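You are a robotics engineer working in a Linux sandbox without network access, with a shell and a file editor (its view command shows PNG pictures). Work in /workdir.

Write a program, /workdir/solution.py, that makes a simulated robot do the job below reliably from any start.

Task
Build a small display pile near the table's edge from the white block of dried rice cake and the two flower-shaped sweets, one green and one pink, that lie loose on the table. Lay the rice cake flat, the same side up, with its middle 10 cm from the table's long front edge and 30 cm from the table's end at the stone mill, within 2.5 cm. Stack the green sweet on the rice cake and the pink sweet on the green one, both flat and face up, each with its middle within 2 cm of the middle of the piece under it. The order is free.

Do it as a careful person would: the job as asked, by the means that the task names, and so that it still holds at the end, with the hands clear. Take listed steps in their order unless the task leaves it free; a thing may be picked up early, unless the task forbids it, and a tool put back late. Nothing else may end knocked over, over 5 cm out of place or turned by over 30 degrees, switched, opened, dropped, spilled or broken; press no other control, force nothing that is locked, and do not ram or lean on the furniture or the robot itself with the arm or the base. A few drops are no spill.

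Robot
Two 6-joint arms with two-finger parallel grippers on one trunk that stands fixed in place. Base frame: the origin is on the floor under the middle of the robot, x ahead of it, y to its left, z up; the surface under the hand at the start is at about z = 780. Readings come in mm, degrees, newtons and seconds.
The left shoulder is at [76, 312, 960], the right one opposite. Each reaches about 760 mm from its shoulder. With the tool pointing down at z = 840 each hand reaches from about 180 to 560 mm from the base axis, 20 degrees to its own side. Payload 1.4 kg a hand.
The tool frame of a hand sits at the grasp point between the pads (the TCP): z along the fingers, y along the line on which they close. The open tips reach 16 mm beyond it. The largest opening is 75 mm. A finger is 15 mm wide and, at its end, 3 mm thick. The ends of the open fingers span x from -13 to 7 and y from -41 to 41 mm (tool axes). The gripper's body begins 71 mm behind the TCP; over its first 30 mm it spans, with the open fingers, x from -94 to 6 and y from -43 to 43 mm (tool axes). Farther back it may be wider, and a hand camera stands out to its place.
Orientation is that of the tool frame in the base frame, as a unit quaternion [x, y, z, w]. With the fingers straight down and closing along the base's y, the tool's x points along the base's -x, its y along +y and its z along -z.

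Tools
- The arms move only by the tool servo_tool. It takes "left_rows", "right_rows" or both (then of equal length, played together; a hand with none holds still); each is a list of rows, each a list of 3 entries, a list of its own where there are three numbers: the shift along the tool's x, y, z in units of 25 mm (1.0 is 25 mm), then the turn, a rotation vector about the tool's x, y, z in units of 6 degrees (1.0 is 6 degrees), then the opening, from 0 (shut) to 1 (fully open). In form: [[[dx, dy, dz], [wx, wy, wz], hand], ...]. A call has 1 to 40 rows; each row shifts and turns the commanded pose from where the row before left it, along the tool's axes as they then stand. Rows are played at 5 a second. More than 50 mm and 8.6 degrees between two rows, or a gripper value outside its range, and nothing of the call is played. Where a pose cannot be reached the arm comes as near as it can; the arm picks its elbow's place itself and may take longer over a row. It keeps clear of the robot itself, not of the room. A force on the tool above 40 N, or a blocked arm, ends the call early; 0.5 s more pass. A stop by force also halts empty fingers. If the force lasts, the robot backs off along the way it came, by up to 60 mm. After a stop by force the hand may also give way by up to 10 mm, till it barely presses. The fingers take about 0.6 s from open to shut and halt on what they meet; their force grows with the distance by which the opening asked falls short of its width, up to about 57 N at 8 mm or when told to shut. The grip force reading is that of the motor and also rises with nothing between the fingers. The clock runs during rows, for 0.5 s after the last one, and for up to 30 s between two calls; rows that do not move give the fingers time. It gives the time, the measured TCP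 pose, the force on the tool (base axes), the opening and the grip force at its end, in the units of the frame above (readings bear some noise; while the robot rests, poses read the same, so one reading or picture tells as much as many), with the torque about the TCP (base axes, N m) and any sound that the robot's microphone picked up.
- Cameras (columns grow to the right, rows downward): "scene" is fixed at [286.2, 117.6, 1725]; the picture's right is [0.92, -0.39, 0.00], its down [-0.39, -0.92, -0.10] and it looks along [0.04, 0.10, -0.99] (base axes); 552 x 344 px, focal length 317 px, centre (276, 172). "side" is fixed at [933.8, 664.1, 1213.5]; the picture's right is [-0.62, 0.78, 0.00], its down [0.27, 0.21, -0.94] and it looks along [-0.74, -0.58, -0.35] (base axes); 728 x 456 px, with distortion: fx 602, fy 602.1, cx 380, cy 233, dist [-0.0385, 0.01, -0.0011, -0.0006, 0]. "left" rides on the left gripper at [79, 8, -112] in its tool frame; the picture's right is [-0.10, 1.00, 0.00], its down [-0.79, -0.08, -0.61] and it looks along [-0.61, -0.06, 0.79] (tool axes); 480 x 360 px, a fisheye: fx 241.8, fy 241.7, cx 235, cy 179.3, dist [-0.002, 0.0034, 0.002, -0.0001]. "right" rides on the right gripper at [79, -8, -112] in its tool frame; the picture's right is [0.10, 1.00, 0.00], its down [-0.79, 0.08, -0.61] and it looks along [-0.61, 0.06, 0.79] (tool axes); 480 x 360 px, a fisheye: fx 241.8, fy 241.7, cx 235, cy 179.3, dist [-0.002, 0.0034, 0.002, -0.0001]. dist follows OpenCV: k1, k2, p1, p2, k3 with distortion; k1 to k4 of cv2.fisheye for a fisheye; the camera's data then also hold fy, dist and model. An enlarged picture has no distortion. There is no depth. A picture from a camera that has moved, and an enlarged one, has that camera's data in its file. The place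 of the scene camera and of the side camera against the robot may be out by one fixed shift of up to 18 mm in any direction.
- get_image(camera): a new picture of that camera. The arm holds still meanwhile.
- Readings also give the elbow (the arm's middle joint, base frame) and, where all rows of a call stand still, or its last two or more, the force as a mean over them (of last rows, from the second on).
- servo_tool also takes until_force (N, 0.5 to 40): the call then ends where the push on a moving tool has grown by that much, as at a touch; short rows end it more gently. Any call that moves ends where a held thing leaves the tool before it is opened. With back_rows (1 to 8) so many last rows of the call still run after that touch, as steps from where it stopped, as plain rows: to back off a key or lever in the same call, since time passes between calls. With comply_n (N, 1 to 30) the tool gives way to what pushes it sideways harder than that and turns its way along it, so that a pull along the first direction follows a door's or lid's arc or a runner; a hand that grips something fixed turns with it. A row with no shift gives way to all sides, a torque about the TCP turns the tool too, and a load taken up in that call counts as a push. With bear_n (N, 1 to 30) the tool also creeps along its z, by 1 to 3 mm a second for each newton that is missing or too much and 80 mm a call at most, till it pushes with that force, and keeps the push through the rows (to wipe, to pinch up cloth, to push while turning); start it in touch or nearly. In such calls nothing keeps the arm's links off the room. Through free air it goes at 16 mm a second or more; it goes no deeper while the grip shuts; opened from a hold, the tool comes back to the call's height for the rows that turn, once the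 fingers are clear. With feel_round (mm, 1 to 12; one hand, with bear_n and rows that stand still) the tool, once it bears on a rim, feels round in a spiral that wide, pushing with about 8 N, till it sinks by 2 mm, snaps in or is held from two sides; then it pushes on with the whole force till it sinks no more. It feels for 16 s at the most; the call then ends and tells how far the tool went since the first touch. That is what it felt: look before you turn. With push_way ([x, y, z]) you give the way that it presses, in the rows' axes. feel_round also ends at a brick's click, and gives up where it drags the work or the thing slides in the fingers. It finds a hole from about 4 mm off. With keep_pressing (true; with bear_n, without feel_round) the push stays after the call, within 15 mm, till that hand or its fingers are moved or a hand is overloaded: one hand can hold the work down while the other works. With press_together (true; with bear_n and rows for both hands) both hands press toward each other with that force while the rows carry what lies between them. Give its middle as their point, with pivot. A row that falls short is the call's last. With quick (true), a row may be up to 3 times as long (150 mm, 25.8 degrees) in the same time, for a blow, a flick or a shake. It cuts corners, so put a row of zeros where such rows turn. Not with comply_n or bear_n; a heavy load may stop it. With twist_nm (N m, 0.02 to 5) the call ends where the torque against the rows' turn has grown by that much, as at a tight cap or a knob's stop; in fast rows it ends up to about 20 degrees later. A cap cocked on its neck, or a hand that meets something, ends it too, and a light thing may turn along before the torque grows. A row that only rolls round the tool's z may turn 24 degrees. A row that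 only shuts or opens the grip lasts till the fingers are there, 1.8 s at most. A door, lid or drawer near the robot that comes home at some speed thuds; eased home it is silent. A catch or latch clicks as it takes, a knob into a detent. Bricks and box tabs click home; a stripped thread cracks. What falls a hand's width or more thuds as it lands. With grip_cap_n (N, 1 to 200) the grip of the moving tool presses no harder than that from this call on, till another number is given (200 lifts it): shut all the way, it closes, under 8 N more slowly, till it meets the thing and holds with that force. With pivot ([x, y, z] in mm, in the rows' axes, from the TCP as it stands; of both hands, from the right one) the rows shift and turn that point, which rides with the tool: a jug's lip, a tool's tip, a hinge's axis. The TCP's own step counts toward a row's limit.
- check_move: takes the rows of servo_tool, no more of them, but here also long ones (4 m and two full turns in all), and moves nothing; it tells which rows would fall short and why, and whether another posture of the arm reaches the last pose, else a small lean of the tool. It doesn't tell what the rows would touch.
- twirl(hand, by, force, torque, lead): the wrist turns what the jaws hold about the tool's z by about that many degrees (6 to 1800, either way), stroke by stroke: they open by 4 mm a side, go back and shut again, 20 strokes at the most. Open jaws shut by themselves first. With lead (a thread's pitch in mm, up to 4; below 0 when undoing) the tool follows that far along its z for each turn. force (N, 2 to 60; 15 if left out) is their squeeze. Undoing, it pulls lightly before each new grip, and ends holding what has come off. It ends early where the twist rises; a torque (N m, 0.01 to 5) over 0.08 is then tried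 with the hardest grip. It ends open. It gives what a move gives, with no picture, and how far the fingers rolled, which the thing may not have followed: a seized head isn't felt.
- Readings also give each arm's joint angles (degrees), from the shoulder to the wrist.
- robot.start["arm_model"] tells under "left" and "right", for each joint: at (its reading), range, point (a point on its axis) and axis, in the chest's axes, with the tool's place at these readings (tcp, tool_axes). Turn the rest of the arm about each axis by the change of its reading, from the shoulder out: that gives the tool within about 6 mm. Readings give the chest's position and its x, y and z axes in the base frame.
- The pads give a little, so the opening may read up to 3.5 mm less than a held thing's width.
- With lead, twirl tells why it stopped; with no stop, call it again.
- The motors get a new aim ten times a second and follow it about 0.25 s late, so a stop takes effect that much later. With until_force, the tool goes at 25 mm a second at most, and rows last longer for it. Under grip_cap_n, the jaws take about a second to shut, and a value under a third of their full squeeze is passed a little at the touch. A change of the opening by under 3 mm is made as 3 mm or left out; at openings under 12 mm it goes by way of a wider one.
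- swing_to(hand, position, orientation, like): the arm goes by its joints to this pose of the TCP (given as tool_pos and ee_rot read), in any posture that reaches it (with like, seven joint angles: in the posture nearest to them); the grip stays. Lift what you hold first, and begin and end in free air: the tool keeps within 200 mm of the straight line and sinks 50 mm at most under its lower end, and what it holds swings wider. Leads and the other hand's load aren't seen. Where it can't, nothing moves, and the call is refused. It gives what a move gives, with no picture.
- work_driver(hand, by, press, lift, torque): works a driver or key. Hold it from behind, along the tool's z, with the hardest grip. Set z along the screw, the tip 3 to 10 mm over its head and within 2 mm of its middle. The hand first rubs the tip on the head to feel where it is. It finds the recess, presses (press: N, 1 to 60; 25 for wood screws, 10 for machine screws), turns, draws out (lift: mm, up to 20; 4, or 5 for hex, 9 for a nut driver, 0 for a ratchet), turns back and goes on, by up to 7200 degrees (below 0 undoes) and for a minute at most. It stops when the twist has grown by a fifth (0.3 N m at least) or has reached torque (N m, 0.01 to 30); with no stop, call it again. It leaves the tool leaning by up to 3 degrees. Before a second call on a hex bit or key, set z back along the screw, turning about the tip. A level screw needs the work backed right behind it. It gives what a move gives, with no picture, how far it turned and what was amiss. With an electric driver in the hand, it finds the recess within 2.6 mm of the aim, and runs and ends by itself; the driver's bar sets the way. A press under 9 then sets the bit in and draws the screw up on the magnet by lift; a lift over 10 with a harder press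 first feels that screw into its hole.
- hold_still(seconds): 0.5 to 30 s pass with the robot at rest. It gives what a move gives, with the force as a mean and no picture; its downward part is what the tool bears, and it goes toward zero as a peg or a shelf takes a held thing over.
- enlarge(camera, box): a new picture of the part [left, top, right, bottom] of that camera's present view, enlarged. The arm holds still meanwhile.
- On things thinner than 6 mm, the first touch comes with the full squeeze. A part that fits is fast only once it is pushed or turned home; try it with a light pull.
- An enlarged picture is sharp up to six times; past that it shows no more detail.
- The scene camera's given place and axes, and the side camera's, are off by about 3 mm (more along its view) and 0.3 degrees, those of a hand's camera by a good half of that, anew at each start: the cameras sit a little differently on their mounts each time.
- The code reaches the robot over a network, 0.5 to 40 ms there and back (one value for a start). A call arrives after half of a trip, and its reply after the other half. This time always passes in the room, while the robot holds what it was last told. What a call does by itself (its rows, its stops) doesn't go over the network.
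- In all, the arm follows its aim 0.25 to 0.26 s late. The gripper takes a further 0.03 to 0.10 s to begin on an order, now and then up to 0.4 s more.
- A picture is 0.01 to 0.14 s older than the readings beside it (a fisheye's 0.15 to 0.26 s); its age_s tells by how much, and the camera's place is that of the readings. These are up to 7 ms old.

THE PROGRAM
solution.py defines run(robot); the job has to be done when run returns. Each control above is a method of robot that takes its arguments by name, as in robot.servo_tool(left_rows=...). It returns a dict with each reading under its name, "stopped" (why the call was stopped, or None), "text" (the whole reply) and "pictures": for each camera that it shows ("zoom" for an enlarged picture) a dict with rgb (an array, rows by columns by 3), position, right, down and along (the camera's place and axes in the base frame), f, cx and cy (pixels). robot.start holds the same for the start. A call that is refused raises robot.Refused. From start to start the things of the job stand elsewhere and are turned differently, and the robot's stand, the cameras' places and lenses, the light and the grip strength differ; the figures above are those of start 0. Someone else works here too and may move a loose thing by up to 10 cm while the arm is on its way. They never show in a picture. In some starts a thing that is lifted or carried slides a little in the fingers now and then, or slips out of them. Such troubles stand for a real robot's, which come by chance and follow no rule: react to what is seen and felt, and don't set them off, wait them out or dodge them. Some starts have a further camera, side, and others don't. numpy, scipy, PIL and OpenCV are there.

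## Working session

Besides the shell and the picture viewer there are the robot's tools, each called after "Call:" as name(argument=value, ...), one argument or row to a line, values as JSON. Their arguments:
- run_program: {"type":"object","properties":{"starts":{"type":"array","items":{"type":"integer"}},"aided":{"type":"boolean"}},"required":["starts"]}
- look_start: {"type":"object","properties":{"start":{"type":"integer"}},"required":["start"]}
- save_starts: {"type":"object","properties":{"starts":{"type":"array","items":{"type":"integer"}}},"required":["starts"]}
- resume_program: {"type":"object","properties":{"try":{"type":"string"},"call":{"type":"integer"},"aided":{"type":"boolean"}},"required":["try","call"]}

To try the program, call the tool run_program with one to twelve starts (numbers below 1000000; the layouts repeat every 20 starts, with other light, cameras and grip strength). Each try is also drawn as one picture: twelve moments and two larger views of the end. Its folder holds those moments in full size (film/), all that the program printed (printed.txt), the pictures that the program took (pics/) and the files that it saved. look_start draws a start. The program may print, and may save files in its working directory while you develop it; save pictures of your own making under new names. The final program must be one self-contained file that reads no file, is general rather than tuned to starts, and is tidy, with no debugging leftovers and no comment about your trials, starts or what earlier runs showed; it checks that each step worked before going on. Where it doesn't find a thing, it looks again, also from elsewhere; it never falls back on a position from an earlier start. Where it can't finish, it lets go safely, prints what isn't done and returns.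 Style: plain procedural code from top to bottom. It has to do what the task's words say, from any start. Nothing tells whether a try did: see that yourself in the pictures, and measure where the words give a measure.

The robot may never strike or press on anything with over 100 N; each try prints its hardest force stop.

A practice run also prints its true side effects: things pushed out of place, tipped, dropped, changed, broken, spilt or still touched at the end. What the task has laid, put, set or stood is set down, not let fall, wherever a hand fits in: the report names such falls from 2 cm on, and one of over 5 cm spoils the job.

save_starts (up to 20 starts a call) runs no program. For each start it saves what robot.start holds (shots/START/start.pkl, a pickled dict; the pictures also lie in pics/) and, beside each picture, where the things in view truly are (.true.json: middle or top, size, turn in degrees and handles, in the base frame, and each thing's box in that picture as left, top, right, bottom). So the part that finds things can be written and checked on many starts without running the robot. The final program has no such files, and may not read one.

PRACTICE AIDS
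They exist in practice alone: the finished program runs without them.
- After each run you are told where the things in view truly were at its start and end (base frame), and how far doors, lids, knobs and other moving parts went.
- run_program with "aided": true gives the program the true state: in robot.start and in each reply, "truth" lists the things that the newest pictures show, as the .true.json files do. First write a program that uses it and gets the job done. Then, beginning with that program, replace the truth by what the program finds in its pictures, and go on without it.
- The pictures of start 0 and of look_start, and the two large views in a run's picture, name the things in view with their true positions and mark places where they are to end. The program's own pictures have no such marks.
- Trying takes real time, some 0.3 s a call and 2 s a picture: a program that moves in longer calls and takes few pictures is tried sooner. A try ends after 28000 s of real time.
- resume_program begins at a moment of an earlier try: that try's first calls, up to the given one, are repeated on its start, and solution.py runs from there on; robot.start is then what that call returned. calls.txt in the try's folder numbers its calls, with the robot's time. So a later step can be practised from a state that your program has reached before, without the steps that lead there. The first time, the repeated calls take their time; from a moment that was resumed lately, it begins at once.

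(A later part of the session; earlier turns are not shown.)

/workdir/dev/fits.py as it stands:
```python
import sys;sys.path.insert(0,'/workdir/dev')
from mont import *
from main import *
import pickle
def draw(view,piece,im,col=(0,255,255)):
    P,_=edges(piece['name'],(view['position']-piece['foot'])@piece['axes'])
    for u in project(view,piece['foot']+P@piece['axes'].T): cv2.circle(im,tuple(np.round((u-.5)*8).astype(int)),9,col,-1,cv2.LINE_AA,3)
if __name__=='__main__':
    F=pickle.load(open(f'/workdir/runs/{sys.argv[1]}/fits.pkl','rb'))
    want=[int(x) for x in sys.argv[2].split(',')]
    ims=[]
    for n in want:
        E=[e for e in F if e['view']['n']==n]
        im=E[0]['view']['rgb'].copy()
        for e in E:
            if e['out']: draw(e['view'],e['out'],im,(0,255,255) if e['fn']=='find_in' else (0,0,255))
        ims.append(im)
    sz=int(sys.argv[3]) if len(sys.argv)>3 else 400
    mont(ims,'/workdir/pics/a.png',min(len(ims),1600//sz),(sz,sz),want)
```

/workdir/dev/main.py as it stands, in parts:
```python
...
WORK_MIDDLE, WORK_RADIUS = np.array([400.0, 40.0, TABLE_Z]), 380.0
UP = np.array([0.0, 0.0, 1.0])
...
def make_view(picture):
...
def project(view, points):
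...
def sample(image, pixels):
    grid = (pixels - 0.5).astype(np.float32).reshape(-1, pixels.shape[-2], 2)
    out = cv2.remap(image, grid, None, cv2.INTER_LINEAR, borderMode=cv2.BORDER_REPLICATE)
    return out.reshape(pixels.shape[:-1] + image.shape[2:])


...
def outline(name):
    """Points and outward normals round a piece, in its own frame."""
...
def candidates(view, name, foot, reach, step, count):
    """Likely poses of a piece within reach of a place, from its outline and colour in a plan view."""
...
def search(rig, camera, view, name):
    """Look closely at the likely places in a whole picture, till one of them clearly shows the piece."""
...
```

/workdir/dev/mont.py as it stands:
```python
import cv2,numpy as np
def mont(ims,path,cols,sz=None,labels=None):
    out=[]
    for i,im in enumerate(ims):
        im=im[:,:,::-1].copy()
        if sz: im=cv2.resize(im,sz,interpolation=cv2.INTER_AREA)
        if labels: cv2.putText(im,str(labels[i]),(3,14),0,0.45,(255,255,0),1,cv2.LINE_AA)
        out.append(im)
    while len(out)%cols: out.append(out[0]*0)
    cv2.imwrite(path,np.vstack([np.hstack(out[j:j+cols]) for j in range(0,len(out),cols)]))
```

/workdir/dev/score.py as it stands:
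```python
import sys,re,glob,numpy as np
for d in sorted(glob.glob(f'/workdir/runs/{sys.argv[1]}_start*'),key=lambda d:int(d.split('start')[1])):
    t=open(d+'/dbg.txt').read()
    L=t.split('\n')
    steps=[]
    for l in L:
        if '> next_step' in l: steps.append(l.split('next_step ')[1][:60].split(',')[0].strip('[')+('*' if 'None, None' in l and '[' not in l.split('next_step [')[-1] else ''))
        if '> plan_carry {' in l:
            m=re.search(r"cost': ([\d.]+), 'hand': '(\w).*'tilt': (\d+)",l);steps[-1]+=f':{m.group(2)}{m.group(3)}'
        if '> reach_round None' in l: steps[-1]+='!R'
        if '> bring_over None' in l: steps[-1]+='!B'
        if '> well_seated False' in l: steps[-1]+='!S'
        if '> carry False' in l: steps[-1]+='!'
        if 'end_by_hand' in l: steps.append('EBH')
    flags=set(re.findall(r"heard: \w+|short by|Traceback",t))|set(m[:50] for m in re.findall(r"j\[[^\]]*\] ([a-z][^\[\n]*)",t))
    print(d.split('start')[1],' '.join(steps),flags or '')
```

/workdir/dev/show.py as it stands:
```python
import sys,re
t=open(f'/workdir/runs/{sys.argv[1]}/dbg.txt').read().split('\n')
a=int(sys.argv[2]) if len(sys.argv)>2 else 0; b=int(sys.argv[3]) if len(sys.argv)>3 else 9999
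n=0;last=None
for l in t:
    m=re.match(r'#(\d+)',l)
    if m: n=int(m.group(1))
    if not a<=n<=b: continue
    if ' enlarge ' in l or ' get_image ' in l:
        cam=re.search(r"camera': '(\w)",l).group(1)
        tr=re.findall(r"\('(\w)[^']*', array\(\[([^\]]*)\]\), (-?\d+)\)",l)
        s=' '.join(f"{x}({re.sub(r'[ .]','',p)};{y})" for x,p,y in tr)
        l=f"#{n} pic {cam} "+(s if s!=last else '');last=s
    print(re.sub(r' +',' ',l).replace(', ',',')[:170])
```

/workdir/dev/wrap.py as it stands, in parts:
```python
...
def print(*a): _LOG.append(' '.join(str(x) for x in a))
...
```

```bash
cd /workdir && python dev/score.py 017; grep -h "find_goal\|end_by_hand" runs/017_start*/dbg.txt; python dev/show.py 017_start16 0 400 | grep -v "find_in None" | cut -c1-150 | sed -n 1,110p
```

```text
13 pink*:l15 cake:r15 green:r15!R! green:r30 pink:r15 None 
16 cake:l30 cake:r15!B! green:r30 pink:r22!B! pink pink pink {'stopped in row 11 (right hand): the held thing lef', 'short by', 'stopped in row 2 (right hand): the held thing left'}
18 cake:l22 green:l22!R! green:r22!R! green:r22 pink:r15 None 
25 cake:r15 cake:r15!R! cake:r15 green:r15 pink:r15 None 
28 cake:l15 cake:l15!B! cake:l22 green:l15!B! green:r15 pink:r15 None {'stopped in row 8 (left hand): the held thing left ', 'stopped in row 3 (left hand): the held thing left '}
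256 EBH cake:l30 cake:r15 green:r30 pink:r22 None 
476 EBH cake:l30!B! cake:l30!R! cake:r30!R! cake:l30 cake:r15 green:r30!B! green:r15 pink:r22 None {'stopped in row 8 (right hand): the held thing left', 'stopped in row 3 (left hand): the held thing left '}
696 EBH cake:l30 cake:r15 green:r30 pink:r22 None 
  > find_goal [ 358.2 -130.9  780. ]
  > find_goal [ 418.8 -126.7  780. ]
  > find_goal [ 355.3 -116.9  780. ]
  > find_goal [ 322.7 -161.1  780. ]
  > end_by_hand -423.3508029375353
  > find_goal [ 422.7 -121.4  780. ]
  > find_goal [311.  -90.4 780. ]
  > end_by_hand -418.7835992510648
  > find_goal [ 432.5 -120.9  780. ]
  > end_by_hand -416.6636000695325
  > find_goal [ 409.1 -115.8  780. ]
#1 t2.2 l rows8 [ 280.2 519.9 1002.3] F[-1.4,-1.6,-1.8] w75.1 g0.2 j[-45,18,0,78,83,90,0] 
#2 t4.9 r rows11 [ 279. -516.2 1001.4] F[-3.3,2.4,-2.5] w75.1 g0.1 j[-45,18,0,79,83,90,1] 
#3 pic s d(403,211,787;133) p(472,80,786;56) p(415,99,786;-119)
#4 pic s 
 > find_in cake [401. 202.2 780. ] up[ 0.1 -0.1] yaw133 s0.87 c0.03
#5 pic s 
 > find_in pink [413. 91.7 780. ] up[-0. 0.] yaw25 s0.93 c0.03
#6 pic s 
 > find_in green [469. 71. 780.] up[0. 0.] yaw56 s0.86 c0.08
 > find_goal [ 418.8 -126.7 780. ]
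 > next_step [cake,[ 418.8 -126.7 780. ],None]
#7 check_move {'left_rows': [[[3.6301759680072,-4.728168036402915,1.5014956782493862],[1.377354375571019,-2.2216922091697597,4.963623852943707],1.0],[
 > plan_carry {'cost': 4.5,'hand': 'left','tilt': 30.0,'yaw': -47.1,'place_yaw': -49.9}
#8 t9.7 l rows11 [319.2 222.7 926. ] F[2.7,0.4,1.3] w62.9 g0.2 j[16,-17,0,134,33,89,0] 
#9 t11.4 l rows6 [363.9 240.9 868.7] F[-3.8,-1.0,-0.5] w62.9 g0.0 j[6,1,0,131,25,72,-38] 
#10 pic l 
 > find_in cake [406.8 211.9 791.3] up[-3.4 1.9] yaw133 s0.88 c0.04
#11 t13.4 l rows4 [392.5 231.5 853.9] F[-0.9,-0.3,1.7] w62.9 g0.0 j[6,6,0,132,14,70,-36] 
#12 pic l 
 > find_in cake [405.3 211.3 789.3] up[-3.5 1.9] yaw133 s0.83 c0.04
#13 t14.9 l rows4 [399. 215. 825.1] F[0.0,0.8,2.8] w62.9 g0.0 j[8,12,0,133,7,70,-34] 
#14 pic l 
 > find_in cake [403.4 209.5 788.8] up[-3.5 1.9] yaw133 s0.81 c0.04
#15 t16.6 l rows5 [397.2 215.7 810.5] F[-0.8,0.6,1.2] w62.9 g0.0 j[9,14,0,134,3,71,-33] 
#16 pic l 
 > find_in cake [404.1 208.2 788.2] up[-3.3 1.8] yaw133 s0.82 c0.03
#17 t17.7 l rows2 [396.2 213.6 805.6] F[-1.4,0.5,1.4] w62.9 g0.1 j[9,15,0,134,3,71,-33] 
#18 pic l 
 > find_in cake [404. 208.1 788.2] up[-3.3 1.8] yaw133 s0.81 c0.03
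#19 t18.8 l rows2 [398.5 212.6 806.9] F[-1.8,0.5,0.8] w62.9 g0.0 j[9,15,0,134,3,71,-33] 
#20 pic l 
 > find_in cake [403.8 208.2 788. ] up[-3.2 1.8] yaw133 s0.77 c0.02
 > reach_round cake [403.8 208.2 788. ] up[-3.2 1.8] yaw133 s0.77 c0.02
#21 t22.4 l rows6 [399.5 212.4 807.6] F[-0.3,0.3,1.0] w35.6 g2.3 j[10,16,0,133,3,72,-33] 
#22 t23.5 l rows3 [395.8 213.5 833.8] F[0.2,0.6,-5.0] w35.6 g1.6 j[10,11,0,131,11,72,-33] 
#23 t24.4 l rows2 [395.1 213.9 840.5] F[-0.7,-0.1,-3.4] w35.6 g2.5 j[10,10,0,130,13,72,-33] 
#24 t28.5 l rows18 [ 423.1 -113.5 851.5] F[-5.8,8.4,-0.6] w35.6 g1.9 j[49,46,0,74,26,91,-2] 
#25 pic l d(433,-105,824;129) p(472,80,786;56) p(415,99,786;-119)
 > held_piece cake [ 429.3 -118.8 828. ] up[-5.6 3.2] yaw130 s0.76 c0.06
#26 t29.9 l rows4 [ 418.6 -111.6 833.3] F[-3.6,4.5,0.3] w35.6 g2.1 j[49,48,0,74,26,90,-2] 
 > bring_over [[ 424.7 -117. 791.2],[-0.1 0. 1. ],18.28707847279741]
#27 t31.2 l rows4 [ 418.7 -110.9 830.9] F[-2.1,2.7,1.0] w35.6 g2.5 j[49,48,0,74,26,90,-2] 
#28 t32.5 l rows4 [ 417.7 -111.4 829.6] F[-1.6,2.1,0.6] w35.6 g2.6 j[49,48,0,74,26,90,-1] 
#29 t33.9 l rows4 [ 417.9 -111.1 826.2] F[-2.5,3.0,0.4] w35.6 g2.0 j[49,48,0,74,26,90,-2] 
#30 t35.2 l rows4 [ 417.8 -112.1 825.4] F[-1.9,1.8,0.9] w35.6 g1.6 j[49,49,0,74,26,90,-1] 
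#31 t36.5 l rows4 [ 418.1 -112.5 823.4] F[-1.8,3.1,-0.2] w35.6 g2.9 j[49,49,0,74,25,90,-1] 
#32 t37.8 l rows4 [ 419.3 -112.5 822.9] F[-1.6,1.6,1.4] w35.6 g1.9 j[49,49,0,74,25,90,-1] 
#33 t39.1 l rows4 [ 419.2 -112.7 820.1] F[-0.3,1.5,1.5] w35.6 g2.5 j[49,49,0,74,25,90,-1] 
#34 t40.5 l rows4 [ 419.9 -112.7 817.2] F[-1.3,1.4,0.6] w35.6 g2.1 j[49,50,0,74,24,90,-1] 
#35 t41.8 l rows4 [ 420.3 -113.5 817.1] F[0.1,-0.2,0.9] w35.6 g2.6 j[49,50,0,74,24,90,-1] 
#36 t43.1 l rows4 [ 420.1 -113.8 815.4] F[-1.8,2.8,1.7] w35.6 g2.5 j[49,50,0,74,24,90,-1] 
#37 t44.4 l rows4 [ 420.8 -114.4 815.2] F[-1.2,1.3,2.6] w35.6 g2.6 j[49,50,0,74,24,90,-1] 
#38 t45.7 l rows4 [ 421.8 -115. 814.6] F[-0.2,0.1,2.3] w35.6 g2.0 j[49,50,0,74,23,90,-1] 
#39 t47.1 l rows4 [ 421.3 -115. 813.7] F[-2.9,2.3,2.1] w35.6 g1.8 j[49,50,0,74,23,90,-1] 
#40 t48.4 l rows4 [ 422.1 -115.7 813.2] F[-0.5,0.5,3.7] w35.6 g1.9 j[49,50,0,74,23,90,-1] 
 > lower True
#41 t50.3 l rows6 [ 422.3 -115.9 811.7] F[-1.3,1.2,2.4] w61.8 g0.1 j[49,50,0,74,23,90,-1] 
 > carry True
#42 t51.6 l rows4 [ 420.1 -112.2 830.9] F[0.3,0.6,-3.5] w61.8 g0.1 j[49,50,0,71,29,90,-2] 
#43 t52.7 l rows3 [ 419.9 -113.1 855.1] F[0.7,0.2,-1.8] w61.8 g0.0 j[49,48,0,68,33,90,-2] 
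#44 t54.1 l rows4 [387.8 -77.9 946.3] F[4.1,-3.4,0.3] w61.8 g0.0 j[49,32,0,74,42,90,0] 
#45 t57.8 l rows16 [ 276.6 518.4 1002.8] F[-3.1,-3.5,-1.4] w74.8 g0.0 j[-45,18,0,78,84,90,0] 
#46 pic s d(431,-107,787;129) p(472,80,786;56) p(415,99,786;-119)
#47 pic s 
 > find_in cake [ 429.6 -114.2 780. ] up[0. 0.] yaw129 s0.88 c0.03
#48 pic s 
 > find_in pink [413. 91.7 780. ] up[-0. 0.] yaw25 s0.93 c0.03
#49 pic s 
 > find_in green [469. 71. 780.] up[0. 0.] yaw56 s0.86 c0.08
 > next_step [cake,[ 418.8 -126.7 780. ],None]
#50 check_move {'right_rows': [[[3.8968905982586732,7.0476827469899845,1.4543436085811718],[-0.8351508886824806,-1.0498029939254525,-5.965889924222659
 > plan_carry {'cost': 3.2,'hand': 'right','tilt': 15.0,'yaw': -51.0,'place_yaw': 12.9}
#51 t62.7 r rows12 [ 386.2 -133.1 929.5] F[-3.5,-1.8,-0.4] w62.1 g0.0 j[27,17,0,96,52,89,0] 
#52 t65.8 r rows13 [417.9 -96.6 871.7] F[-1.9,-1.9,0.7] w62.1 g0.1 j[30,33,0,86,58,105,80] 
#53 pic r 
 > find_in cake [437.4 -95.9 780.9] up[-2.2 -1.8] yaw126 s0.85 c0.13
#54 t68.0 r rows4 [430.8 -89. 844.7] F[-2.0,-0.7,1.2] w62.1 g0.0 j[30,36,0,87,52,105,83] 
#55 pic r 
 > find_in cake [435.3 -96.2 781.6] up[-3.2 -3. ] yaw126 s0.88 c0.12
#56 t69.5 r rows4 [432.2 -92.1 814.9] F[-1.3,0.7,0.8] w62.1 g0.1 j[29,37,0,94,43,104,82] 
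#57 pic r 
 > find_in cake [ 434.9 -100. 781.8] up[-3.3 -3. ] yaw126 s0.83 c0.17
#58 t71.1 r rows4 [430.5 -99.4 802.3] F[-1.4,-0.5,0.7] w62.1 g0.1 j[28,37,0,96,41,104,82] 
#59 pic r 
 > find_in cake [ 434.1 -100.7 782.4] up[-3.3 -3.1] yaw126 s0.84 c0.19
 > reach_round cake [ 434.1 -100.7 782.4] up[-3.3 -3.1] yaw126 s0.84 c0.19
#60 t74.6 r rows6 [429.9 -99.2 800.4] F[-3.7,-2.2,0.7] w35.9 g2.0 j[28,37,0,96,40,104,82] 
#61 t75.8 r rows3 [ 423.5 -103.2 813.6] F[-0.5,0.1,-2.9] w35.9 g1.9 j[28,37,0,94,46,104,82] 
#62 t78.2 r rows2 [ 426.1 -101.8 834. ] F[2.5,1.5,-0.6] w13.2 g0.1 j[28,35,0,92,49,104,82] stopped in row 2 (right hand): the held thing left the tool
 > bring_over None
 > carry False
#63 t79.3 r rows3 [ 423.5 -102.7 847.6] F[0.2,0.3,-2.0] w11.6 g0.0 j[28,34,0,89,53,104,82] 
#64 t80.2 r rows2 [ 423.2 -102.1 856.3] F[3.2,2.2,-2.0] w11.6 g0.0 j[28,33,0,88,55,104,82] 
#65 t83.4 r rows13 [ 405.3 -117.6 940.2] F[0.0,0.1,-2.3] w11.6 g0.0 j[28,23,0,85,58,90,0] 
#66 t86.3 r rows12 [ 283.6 -518.2 1004.3] F[-2.1,4.0,-1.4] w74.8 g0.1 j[-45,19,0,77,84,89,0] 
#67 pic s d(422,-112,787;130) p(472,80,786;56) p(415,99,786;-119)
#68 pic s 
 > find_in cake [ 420.6 -119.3 780. ] up[0.1 0.1] yaw130 s0.86 c0.03
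#69 pic s 
 > find_in pink [413. 91.7 780. ] up[-0. 0.] yaw25 s0.93 c0.03
#70 pic s 
 > find_in green [469. 71. 780.] up[0. 0.] yaw56 s0.84 c0.08
 > next_step [green,[ 420.6 -119.3 795. ],cake]
#71 check_move {'right_rows': [[[5.703692028743096,9.301522724717762,1.7736465043336014],[-1.8204980550518972,-1.9083664595100511,-7.049878728353902],
 > plan_carry {'cost': 3.9,'hand': 'right','tilt': 30.0,'yaw': 55.8,'place_yaw': 13.3}
#72 t92.0 r rows15 [409.1 9.5 924.1] F[-4.9,-3.5,-0.8] w52.9 g0.1 j[41,26,0,88,36,89,0] 
#73 t93.1 r rows3 [435.9 29.1 870.7] F[-4.3,-3.0,-0.2] w52.9 g0.1 j[40,37,0,83,32,83,-14] 
#74 pic r 
 > find_in green [470.4 96.6 795.9] up[ 0.1 -4.1] yaw54 s0.79 c0.06
#75 t95.3 r rows6 [459.9 72.1 856.4] F[-4.8,-3.8,-0.9] w52.9 g0.0 j[41,46,0,71,30,81,-10] 
```

View /workdir/runs/017_start16/film.png

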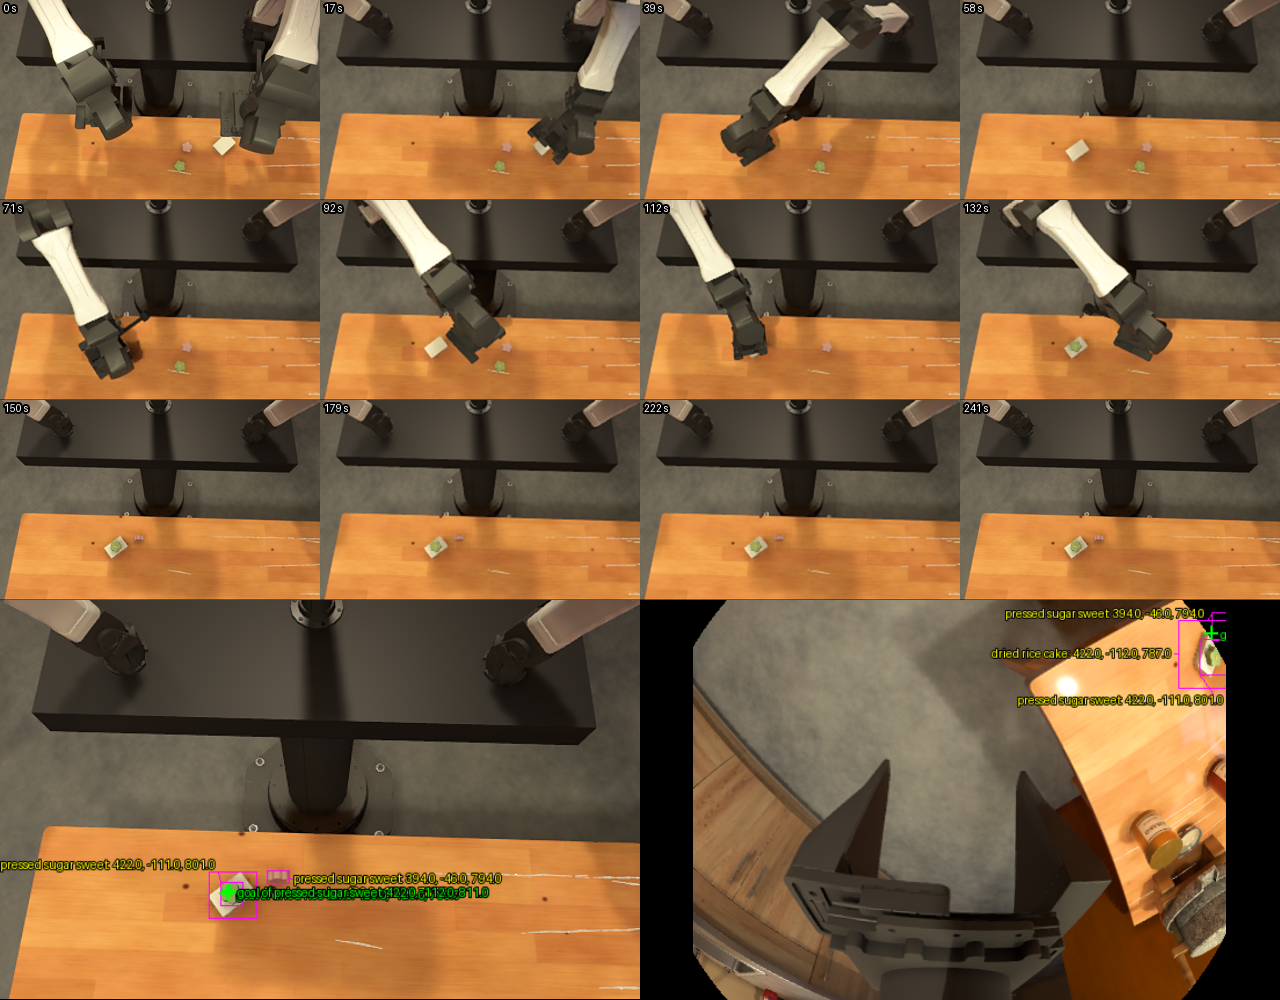

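```bash
cd /workdir && python dev/show.py 017_start16 108 160 | cut -c1-170; grep -n "held thing" runs/017_start*/dbg.txt runs/008*/dbg.txt runs/007*/dbg.txt | cut -c1-200
```

```text
#108 check_move {'right_rows': [[[6.637968788072918,9.49573852826554,1.477878222984159],[-1.5119337645884554,-1.4106476389425298,-7.578557528029367],1.0],[[-1.73284021255
 > plan_carry {'cost': 1.4,'hand': 'right','tilt': 22.0,'yaw': 61.3,'place_yaw': 13.3}
#109 t131.1 r rows16 [382.2 44.7 930.2] F[-4.4,-4.9,-1.4] w52.7 g0.1 j[47,34,0,72,52,89,0] 
#110 t132.4 r rows4 [392.8 60.4 869. ] F[-8.0,-7.9,-2.1] w52.7 g0.0 j[47,42,0,73,44,85,-14] 
#111 pic r d(422,-112,787;130) p(422,-111,801;16) p(415,99,786;-119)
 > find_in pink [410.9 122.1 790.2] up[-2. -3.7] yaw21 s0.81 c0.07
#112 t134.6 r rows6 [400. 105.3 850.2] F[-3.6,-5.1,-0.5] w52.7 g0.1 j[49,48,0,67,39,86,-8] 
#113 pic r 
 > find_in pink [408.2 122.4 790.4] up[-2.1 -5.9] yaw23 s0.82 c0.14
#114 t136.0 r rows4 [407.2 116.4 829.9] F[-1.2,-2.0,1.6] w52.7 g0.0 j[49,50,0,69,32,85,-8] 
#115 pic r 
 > find_in pink [407.2 121.9 790. ] up[-2.1 -5.9] yaw23 s0.79 c0.13
#116 t137.9 r rows6 [404.3 116.9 810.9] F[-1.4,-0.5,2.0] w52.7 g0.1 j[49,52,0,71,30,84,-8] 
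#117 pic r 
 > find_in pink [407.1 120. 789.8] up[-2.1 -6. ] yaw23 s0.74 c0.13
 > reach_round pink [407.1 120. 789.8] up[-2.1 -6. ] yaw23 s0.74 c0.13
#118 t141.1 r rows6 [402.5 117.2 807.6] F[-1.6,-2.4,1.3] w31.3 g5.0 j[49,52,0,71,29,84,-8] 
#119 t142.5 r rows4 [400.3 112.8 841.4] F[-2.0,-2.6,-3.0] w31.3 g4.5 j[49,50,0,66,38,84,-8] 
#120 t143.4 r rows2 [400.3 111.4 855.3] F[-0.2,-0.1,-2.9] w31.3 g4.2 j[49,49,0,64,41,84,-8] 
#121 t146.0 r rows12 [411.5 -66. 861.7] F[-2.0,-0.2,-1.2] w20.5 g0.2 j[34,22,0,108,22,96,17] stopped in row 11 (right hand): the held thing left the tool; the commanded p
 > bring_over None
 > carry False
#122 t147.3 r rows4 [374. -90.8 942.3] F[1.3,1.8,-1.0] w20.5 g0.1 j[34,7,0,107,37,91,0] 
#123 t150.4 r rows13 [ 280.5 -518.6 1003.7] F[-2.8,3.9,-2.4] w75.1 g0.0 j[-45,19,0,77,84,90,0] 
#124 pic s d(422,-112,787;130) p(422,-111,801;16) p(394,-46,794;-85)
#125 pic s 
 > find_in cake [ 420.6 -119.3 780. ] up[0.1 0.1] yaw130 s0.86 c0.04
#126 pic s 
 > find_in None
#127 pic s 
 > find_in None
#128 pic s 
 > find_in None
#129 pic s 
 > find_in None
#130 pic s 
 > find_in None
#131 pic s 
 > find_in None
#132 pic s 
 > find_in green [ 417.8 -121.9 780. ] up[0. 0.] yaw16 s0.80 c0.08
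 > next_step [pink,[ 420.3 -119.3 807. ],green]
#133 t156.4 r rows13 [ 331.4 -131.5 962.2] F[-5.2,-2.4,-1.4] w75.1 g0.1 j[30,20,0,86,75,90,15] 
#134 pic r 
#135 pic r 
 > find_in None
#136 pic r 
 > find_in None
#137 pic r 
 > find_in None
#138 pic r 
 > find_in None
#139 pic r 
 > find_in None
#140 pic r 
 > find_in None
#141 t161.7 r rows10 [ 279.4 -520.3 1002.5] F[0.1,-0.7,0.8] w75.1 g0.0 j[-45,18,0,78,83,91,0] 
#142 t164.8 l rows13 [329.9 129.1 961.4] F[-6.3,4.5,-3.1] w74.8 g0.0 j[30,19,0,86,74,90,15] 
#143 pic l 
#144 pic l 
 > find_in None
#145 pic l 
 > find_in None
#146 pic l 
 > find_in None
#147 pic l 
 > find_in None
#148 pic l 
 > find_in None
#149 pic l 
 > find_in None
#150 t170.1 l rows10 [ 278.8 519.3 1002.4] F[-4.3,-4.0,-3.2] w74.8 g0.2 j[-45,18,0,78,83,91,0] 
#151 t173.3 r rows14 [ 449.7 -135.3 959.2] F[-11.3,-4.9,-6.5] w75.1 g0.0 j[22,43,0,49,83,90,9] ['right hand out of reach,approached as far as the arm can: row 13 (row 13:
#152 pic r 
#153 pic r 
 > find_in None
#154 pic r 
 > find_in None
#155 pic r 
 > find_in None
#156 pic r 
 > find_in None
#157 pic r 
 > find_in None
#158 pic r 
 > find_in None
#159 t178.6 r rows11 [ 293.8 -487.4 1018.1] F[-3.3,3.7,-2.8] w75.1 g0.0 j[-38,17,0,77,87,93,1] ['right hand out of reach,approached as far as the arm can: row 10 (row 10:
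#160 t181.8 l rows14 [446. 136.7 964.7] F[3.2,-1.3,0.3] w74.8 g0.1 j[22,42,0,49,84,90,9] ['left hand out of reach,approached as far as the arm can: row 13 (row 13: joint 
runs/017_start16/dbg.txt:89:#62 t78.2 r rows2 [ 426.1 -101.8  834. ] F[2.5, 1.5, -0.6] w13.2 g0.1 j[28, 35, 0, 92, 49, 104, 82] stopped in row 2 (right hand): the held thing left the tool; the command
runs/017_start16/dbg.txt:183:#121 t146.0 r rows12 [411.5 -66.  861.7] F[-2.0, -0.2, -1.2] w20.5 g0.2 j[34, 22, 0, 108, 22, 96, 17] stopped in row 11 (right hand): the held thing left the tool; the com
runs/017_start28/dbg.txt:94:#65 t79.2 l rows3 [313.3 -57.5 824.3] F[-1.0, 1.5, 0.8] w9.0 g0.1 j[55, 44, 0, 79, 47, 89, -5] stopped in row 3 (left hand): the held thing left the tool; the commanded pos
runs/017_start28/dbg.txt:190:#134 t165.8 l rows10 [334.  -26.8 839.5] F[-2.9, 1.8, -0.7] w9.6 g0.0 j[50, 38, 0, 86, 44, 88, -5] stopped in row 8 (left hand): the held thing left the tool; the commande
runs/017_start476/dbg.txt:63:#39 t41.4 l rows3 [392.5 213.1 828.9] F[0.0, 0.1, 1.0] w19.0 g0.0 j[9, 11, 0, 132, 10, 71, -33] stopped in row 3 (left hand): the held thing left the tool; the commanded p
runs/017_start476/dbg.txt:255:#171 t203.1 r rows10 [424.9 -65.7 854. ] F[-1.2, -0.5, -1.8] w9.1 g0.0 j[34, 21, 0, 113, 11, 98, 15] stopped in row 8 (right hand): the held thing left the tool; the comm
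runs/008_start38/dbg.txt:175:#113 t126.1 r rows2 [ 408.6 -139.3  827.4] F[1.6, 0.2, 0.5] w3.1 g0.0 j[28, 33, 0, 96, 48, 110, 64] stopped in row 2 (right hand): the held thing left the tool; the comman
runs/008_start41/dbg.txt:115:#79 t97.9 r rows10 [ 401.7 -120.3  836.8] F[0.8, 0.5, -0.4] w0.0 g0.1 j[27, 27, 0, 104, 34, 91, 12] stopped in row 7 (right hand): the held thing left the tool; the comman
```

```bash
cd /workdir && cat dev/t15.py; python dev/show.py 017_start696 0 45 | cut -c1-170
```

```text
import sys,glob,re,time;sys.path.insert(0,'/workdir/dev')
from main import *
from fits import draw
from mont import mont
import pickle,json
np.set_printoptions(suppress=True,precision=1)
ims=[];lab=[]
for s,kind,name,c,cake,e in pickle.load(open('/workdir/dev/lean.pkl','rb')):
    v=make_view(e['view']); t0=time.time()
    if kind=='scene':
        f=sorted(glob.glob(f'/workdir/runs/016_start{s}/pics/*_scene.json'))[-1]
        pic=json.load(open(f)); pic['rgb']=cv2.imread(f[:-4]+'png')[...,::-1]
        w=make_view(pic); print('  hint',candidates(w,name,cake['foot'],80,1.5,1)[0]['foot']-cake['foot'])
    sight=v['position']-c; res=[]
    for slope in (40,65,90):
        for way in range(0,360,30):
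            up=turn(UP*way)@turn([0,slope,0])@UP
            if up@sight/norm(sight)<0.3: continue
            f=find_in(v,name,c-up*6,25,up,*((8,.3) if kind=='scene' else (8,15)))
            if f: res.append(f)
    res.sort(key=lambda f:-f['support']); im=v['rgb'].copy()
    if res: draw(v,res[0],im)
    print(s,kind,c,round(time.time()-t0),[(np.round(f['foot']+6*f['axes'][:,2]).tolist(),round(heading(f['axes'][:,2])),round(np.degrees(np.arccos(f['axes'][2,2]))),round(float(f['support']),2),int(f['dotted'])) for f in res[:2]])
    ims.append(im);lab.append(f'{s}{kind}')
mont(ims,'/workdir/pics/a.png',6,(250,250),lab)
#1 t2.4 l rows9 [ 276.9 519. 1001.7] F[-3.3,-4.0,-2.0] w75.0 g0.0 j[-45,18,0,79,83,90,0] 
#2 t5.1 r rows11 [ 279.3 -517.3 1002.9] F[-2.6,3.6,-3.2] w75.0 g0.0 j[-45,18,0,78,83,90,1] 
#3 pic s d(403,211,787;133) p(472,80,786;56) p(415,99,786;-119)
#4 pic s 
 > find_in cake [392. 205. 780.] up[ 0. -0.1] yaw133 s0.78 c0.10
#5 pic s 
 > find_in pink [404.3 94.7 780. ] up[-0. -0.] yaw25 s0.93 c0.03
#6 pic s 
 > find_in green [460.2 73.7 780. ] up[ 0. -0.] yaw56 s0.92 c0.06
#7 t9.7 r rows11 [ 375.8 -201.8 985. ] F[-8.0,-2.6,-2.6] w37.2 g0.0 j[16,22,0,76,81,89,6] 
#8 pic r 
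#9 pic r 
 > find_in cake [429.9 224.5 795.7] up[-4. -4.3] yaw130 s0.77 c0.02
#10 pic r 
 > find_in pink [436.8 111.7 792.1] up[-3.3 -4.1] yaw22 s0.86 c0.00
#11 pic r 
 > find_in green [491.1 85.9 797.2] up[-3.2 -3.5] yaw54 s0.88 c0.05
#12 t12.7 r rows3 [ 360. -151. 981.9] F[-2.5,-2.5,-0.5] w0.0 g11.3 j[23,23,0,76,80,90,23] 
#13 pic r 
#14 pic r 
 > find_in cake [426.7 225.4 799.6] up[-3.8 -4.7] yaw130 s0.80 c0.02
#15 pic r 
 > find_in pink [433. 113.4 795.8] up[-3.4 -4.3] yaw23 s0.88 c0.00
#16 pic r 
 > find_in green [487.6 89.7 797.3] up[-3. -3.8] yaw54 s0.90 c0.05
#17 t15.7 r rows4 [ 369.4 -248.3 975.4] F[4.4,0.3,1.6] w0.0 g11.0 j[11,20,0,83,79,90,-9] 
#18 pic r 
#19 pic r 
 > find_in cake [436.2 220.1 794. ] up[-4.2 -3.8] yaw130 s0.75 c0.02
#20 pic r 
 > find_in pink [441.7 105.6 793.1] up[-3.6 -3.5] yaw22 s0.85 c0.01
#21 pic r 
 > find_in green [495.5 79.8 797.1] up[-3.2 -3.2] yaw53 s0.87 c0.05
#22 t18.9 r rows4 [ 397.1 -223.7 985.8] F[-5.6,-1.8,-3.2] w0.0 g10.9 j[11,26,0,71,82,90,12] 
#23 pic r 
#24 pic r 
 > find_in cake [432.4 222.9 793.2] up[-4.1 -3.9] yaw130 s0.77 c0.02
#25 pic r 
 > find_in pink [438.5 108.7 793.1] up[-3.6 -3.5] yaw22 s0.87 c0.01
#26 pic r 
 > find_in green [493.2 85.4 795.2] up[-3. -3.2] yaw54 s0.87 c0.05
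#27 t23.2 r rows9 [ 283.1 -517.4 1000. ] F[-2.6,3.4,-2.2] w75.0 g0.0 j[-44,19,0,78,83,90,1] 
 > end_by_hand -416.6636000695325
 > find_goal [ 409.1 -115.8 780. ]
 > next_step [cake,[ 409.1 -115.8 780. ],None]
#28 check_move {'left_rows': [[[3.6645161945317644,-4.589501743774726,1.52619761717001],[1.345155072415526,-2.237557038668559,4.970570328353031],1.0],[[1.2961606545768196
 > plan_carry {'cost': 4.6,'hand': 'left','tilt': 30.0,'yaw': -47.2,'place_yaw': -50.0}
#29 t26.8 l rows11 [314. 229.5 924.1] F[-0.2,-0.5,1.6] w63.2 g0.1 j[15,-19,0,135,34,90,0] 
#30 t29.0 l rows6 [351.4 242.8 869.1] F[-3.6,-0.9,-0.4] w60.2 g0.1 j[5,-2,0,134,25,70,-38] 
#31 pic l 
 > find_in cake [406.5 211.8 789.4] up[-3.4 1.6] yaw133 s0.90 c0.06
#32 t32.0 l rows5 [391.1 228.2 850.5] F[-1.1,2.0,1.8] w63.2 g0.1 j[7,7,0,132,14,70,-36] 
#33 pic l 
 > find_in cake [405.2 208.5 787.4] up[-3.1 1.8] yaw133 s0.88 c0.08
#34 t33.5 l rows4 [398.9 214.8 823.2] F[-2.1,0.8,1.4] w60.2 g0.0 j[9,13,0,132,7,70,-34] 
#35 pic l 
 > find_in cake [403.7 208.2 786.5] up[-3.1 1.7] yaw133 s0.85 c0.06
#36 t35.7 l rows5 [401.9 210.3 808.5] F[2.6,0.2,1.1] w60.2 g0.0 j[10,16,0,133,3,71,-34] 
#37 pic l 
 > find_in cake [402.6 208.7 786.3] up[-3.2 1.8] yaw133 s0.80 c0.06
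#38 t37.7 l rows3 [397.6 213.1 804.4] F[1.6,-0.5,0.9] w60.1 g0.1 j[9,16,0,134,2,71,-33] 
#39 pic l 
 > find_in cake [404.1 209.1 786.2] up[-3.1 1.8] yaw133 s0.81 c0.05
 > reach_round cake [404.1 209.1 786.2] up[-3.1 1.8] yaw133 s0.81 c0.05
#40 t41.4 l rows6 [397.9 213.9 804.5] F[-0.6,-1.2,0.6] w35.6 g2.7 j[9,16,0,134,2,71,-34] 
#41 t42.5 l rows3 [391.6 215. 830.2] F[0.1,-0.6,-2.6] w35.6 g2.4 j[9,11,0,132,10,71,-34] 
#42 t43.4 l rows2 [391.9 215.1 836.9] F[-0.8,0.0,-2.5] w35.6 g2.6 j[9,10,0,131,12,71,-34] 
#43 t47.4 l rows17 [ 422.1 -103.8 847.9] F[-6.8,6.9,-1.2] w35.6 g2.6 j[48,44,0,78,23,91,-2] 
#44 pic l d(432,-97,826;130) p(472,80,786;56) p(415,99,786;-119)
 > held_piece cake [ 427.9 -110.1 828.6] up[-3.4 2.7] yaw130 s0.73 c0.10
#45 t48.7 l rows4 [ 418.7 -101.9 830.5] F[2.6,-1.3,0.1] w35.6 g2.8 j[49,45,0,81,20,91,-2] 
 > bring_over [[ 423.7 -108.9 789.4],[-0.1 0. 1. ],21.721338100441702]
```

```bash
cd /workdir && cat > dev/err.py <<'E'
import sys,re,glob,numpy as np,json
np.set_printoptions(suppress=True,precision=1)
def arr(s): return np.array([float(x) for x in s.replace(',',' ').split()])
for run in sys.argv[1:]:
  for d in sorted(glob.glob(f'/workdir/runs/{run}_start*'),key=lambda d:int(d.split('start')[1])):
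    L=open(d+'/dbg.txt').read().split('\n')
    s=int(d.split('start')[1])
    T=json.load(open(glob.glob(f'/workdir/shots/{s%20}/pics/*scene.true.json')[0]))
    T=T if isinstance(T,list) else T.get('things',T)
    strip=[t for t in T if 'strip' in t['name']][0]; c=strip.get('top',strip.get('centre')); tg=np.array([c[0]-40,c[1]-450])
    goal=arr([l for l in L if '> find_goal [' in l][0].split('[')[1].split(']')[0])[:2]
    hist=[];cam=None;tr=None
    for l in L:
        if 'get_image' in l or ' enlarge ' in l:
            cam=re.search(r"camera': '(\w)",l).group(1)
            m=re.search(r"dried ', array\(\[([^\]]*)\]",l)
            if m: tr=arr(m.group(1))[:2]
        if '> find_in cake' in l and cam=='s':
            m=arr(l.split('[')[1].split(']')[0])[:2]
            if not hist or np.linalg.norm(hist[-1]-(m-goal))>1.5: hist.append(m-goal)
            last=(m,tr)
    ge=goal+last[1]-last[0]-tg if last[1] is not None else None
    print(run,s,'EBH' if any('end_by_hand' in l for l in L) else '   ','goal err',ge,'placed',[h.round().tolist() for h in hist if np.linalg.norm(h)<60])
E
python dev/err.py 007 008 017
```

```text
007 4     goal err [-0.5 -0.1] placed [[-4.0, -0.0]]
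007 6     goal err [-0.1 -0.2] placed [[6.0, 2.0]]
007 7     goal err [-1.4 -1.1] placed [[2.0, 5.0]]
007 9 EBH goal err [-1.1  5.5] placed [[0.0, 4.0]]
007 10 EBH goal err [0.3 6.5] placed [[6.0, 3.0]]
007 11 EBH goal err [0.  1.4] placed [[3.0, 1.0]]
007 12     goal err [1.4 1.1] placed [[13.0, 15.0], [3.0, -2.0], [2.0, -3.0]]
007 17 EBH goal err [-0.9 -0.4] placed [[-6.0, -1.0]]
008 33     goal err [-1.6 -1.8] placed [[1.0, 1.0]]
008 36     goal err [ 0.6 -1.4] placed [[12.0, 9.0], [6.0, 6.0]]
008 38 EBH goal err [-1.9  2.1] placed [[-14.0, 1.0], [45.0, -6.0], [43.0, -8.0], [35.0, -15.0], [-1.0, -2.0]]
008 39     goal err [-1.1 -0.2] placed [[0.0, 5.0]]
008 41     goal err [-0.6 -0.7] placed [[1.0, -2.0]]
008 43     goal err [ 0.4 -0.3] placed [[-6.0, -1.0]]
008 45     goal err [-0.3 -0.4] placed [[-3.0, 13.0], [4.0, 8.0]]
008 48     goal err [-0.6 -0.5] placed [[-13.0, -2.0], [-1.0, 6.0]]
008 55     goal err [-0.2  0. ] placed [[4.0, 6.0]]
008 57     goal err [-0.3  2.7] placed [[-3.0, 7.0]]
017 13     goal err [-1.4 -2.5] placed [[-1.0, -2.0]]
017 16     goal err [0.2 0.6] placed [[11.0, 12.0], [2.0, 7.0]]
017 18     goal err [-1.6 -1.7] placed [[-9.0, -2.0]]
017 25     goal err [0.  0.1] placed [[-5.0, 11.0], [4.0, 3.0]]
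017 28     goal err [-0.5 -3.5] placed [[-14.0, -3.0], [-16.0, 1.0], [-3.0, 9.0]]
017 256 EBH goal err [-0.3 10.3] placed [[12.0, 11.0], [10.0, 5.0]]
017 476 EBH goal err [-0.1  8.8] placed [[9.0, 8.0], [6.0, 5.0]]
017 696 EBH goal err [-0.7  9.1] placed [[11.0, 14.0], [5.0, 10.0]]
```

```bash
cd /workdir && cat > dev/t16.py <<'E'
import sys,glob;sys.path.insert(0,'/workdir/dev')
from main import *
import pickle,json
np.set_printoptions(suppress=True,precision=2,linewidth=200)
R={}
for d in glob.glob('/workdir/runs/017_start*')+glob.glob('/workdir/runs/008_start*'):
    for e in pickle.load(open(d+'/fits.pkl','rb')):
        o=e['out']
        if not o or o['name']=='cake' or e['fn']!='find_in': continue
        v=make_view(e['view']); name=o['name']
        scene=norm(v['position']-o['foot'])>800
        if d.split('/')[-1].startswith('017') and abs(norm(v['position']-o['foot']))>2000: continue
        face=outline(name)[0]*0.65
        c,m=(np.median(sample(v['tint'],project(v,o['foot']+(r+UP*12)@o['axes'].T)),0)[:2] for r in (face,face/6))
        R.setdefault((name,scene),[]).append((o['support'],norm(m-c),*(m-c),o['off_colour'],int(d.split('start')[1]),e['view']['n']))
for k,v in R.items():
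    v=np.array(v);print(k,len(v));print(np.percentile(v[:,:5],[0,2,10,50,90,100],axis=0).T)
    print(v[np.argsort(v[:,1])[:4]]);print(v[np.argsort(v[:,0])[:4]])
f=sorted(glob.glob('/workdir/runs/017_start16/pics/*_scene.json'))[-1]
pic=json.load(open(f)); pic['rgb']=cv2.imread(f[:-4]+'png')[...,::-1]
print([c['foot'] for c in candidates(make_view(pic),'pink',WORK_MIDDLE,WORK_RADIUS,1.5,6)])
m=pickle.load(open('/workdir/shots/0/start.pkl','rb'))['arm_model']['right'];print(m['range'])
E
python dev/t16.py; grep -n "find_in pink\|search_by_hand" runs/017_start16/dbg.txt | tail -8
```

```text
('pink', np.True_) 100
[[ 0.56  0.57  0.67  0.92  0.94  0.96]
 [ 0.56  0.57  0.65  0.67  0.67  0.68]
 [-0.16 -0.16 -0.16 -0.14 -0.13 -0.12]
 [ 0.55  0.55  0.64  0.65  0.66  0.67]
 [ 0.    0.    0.01  0.05  0.08  0.13]]
[[  0.84   0.56  -0.13   0.55   0.03  57.    81.  ]
 [  0.85   0.56  -0.13   0.55   0.03  57.    48.  ]
 [  0.84   0.57  -0.14   0.55   0.04  57.     5.  ]
 [  0.63   0.62  -0.13   0.61   0.1   39.   118.  ]]
[[  0.56   0.67  -0.14   0.66   0.12  38.   231.  ]
 [  0.57   0.67  -0.14   0.65   0.06  36.   197.  ]
 [  0.57   0.67  -0.15   0.66   0.01 256.   186.  ]
 [  0.58   0.66  -0.14   0.65   0.04  28.   215.  ]]
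('green', np.True_) 87
[[0.68 0.7  0.77 0.89 0.92 0.93]
 [0.3  0.33 0.34 0.34 0.35 0.36]
 [0.19 0.21 0.23 0.24 0.25 0.25]
 [0.21 0.24 0.24 0.25 0.26 0.26]
 [0.02 0.04 0.05 0.07 0.1  0.11]]
[[  0.81   0.3    0.21   0.21   0.1   39.    85.  ]
 [  0.74   0.31   0.19   0.25   0.06  25.   139.  ]
 [  0.86   0.33   0.22   0.24   0.06  57.    82.  ]
 [  0.87   0.33   0.24   0.24   0.04  13.   101.  ]]
[[  0.68   0.34   0.23   0.25   0.05  28.   182.  ]
 [  0.7    0.34   0.23   0.25   0.05  18.   111.  ]
 [  0.7    0.35   0.24   0.25   0.1   36.   162.  ]
 [  0.72   0.35   0.24   0.25   0.06 696.   150.  ]]
('green', np.False_) 194
[[0.57 0.64 0.7  0.79 0.87 0.92]
 [0.22 0.27 0.33 0.36 0.43 0.65]
 [0.1  0.2  0.24 0.26 0.3  0.41]
 [0.01 0.1  0.21 0.25 0.32 0.51]
 [0.01 0.02 0.03 0.09 0.16 0.21]]
[[  0.73   0.22   0.2    0.1    0.2   36.   138.  ]
 [  0.67   0.23   0.1    0.2    0.14  36.   140.  ]
 [  0.69   0.25   0.24   0.07   0.1   36.   110.  ]
 [  0.61   0.26   0.26   0.01   0.19 256.   169.  ]]
[[  0.57   0.37   0.26   0.26   0.13 696.   169.  ]
 [  0.61   0.26   0.26   0.01   0.19 256.   169.  ]
 [  0.62   0.65   0.4    0.51   0.16  57.   101.  ]
 [  0.62   0.36   0.23   0.28   0.08  36.   183.  ]]
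('pink', np.False_) 131
[[ 0.52  0.62  0.67  0.82  0.88  0.93]
 [ 0.23  0.63  0.64  0.67  0.74  0.8 ]
 [-0.28 -0.19 -0.17 -0.15 -0.08  0.07]
 [ 0.22  0.6   0.63  0.65  0.73  0.8 ]
 [ 0.    0.01  0.02  0.09  0.2   0.24]]
[[  0.52   0.23   0.07   0.22   0.16  16.   238.  ]
 [  0.92   0.52  -0.11   0.51   0.05  38.    25.  ]
 [  0.88   0.63  -0.13   0.62   0.01 256.    25.  ]
 [  0.81   0.63  -0.15   0.61   0.05 256.   154.  ]]
[[  0.52   0.23   0.07   0.22   0.16  16.   238.  ]
 [  0.61   0.64  -0.16   0.62   0.2   33.   115.  ]
 [  0.62   0.65  -0.16   0.63   0.17  36.   174.  ]
 [  0.62   0.66  -0.16   0.64   0.18  36.   172.  ]]
[array([389. , -53.5, 780. ]), array([309.5,  60.5, 780. ]), array([141.5, 215. , 780. ]), array([311., -52., 780.]), array([143. , 312.5, 780. ]), array([144.5, 113. , 780. ])]
[[-148.0, 173.0], [-88.0, 118.0], [0.0, 0.0], [2.0, 175.0], [-88.0, 88.0], [2.0, 178.0], [-118.0, 118.0]]
169:  > find_in pink [410.9 122.1 790.2] up[-2.  -3.7] yaw21 s0.81 c0.07
172:  > find_in pink [408.2 122.4 790.4] up[-2.1 -5.9] yaw23 s0.82 c0.14
175:  > find_in pink [407.2 121.9 790. ] up[-2.1 -5.9] yaw23 s0.79 c0.13
178:  > find_in pink [407.1 120.  789.8] up[-2.1 -6. ] yaw23 s0.74 c0.13
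266:  > search_by_hand None
345:  > search_by_hand None
390:  > find_in pink [666.   58.5 767.3] up[1.2 1. ] yaw35 s0.52 c0.16
394:  > search_by_hand pink [666.   58.5 780. ] up[0. 0.] yaw35 s0.52 c0.16
```

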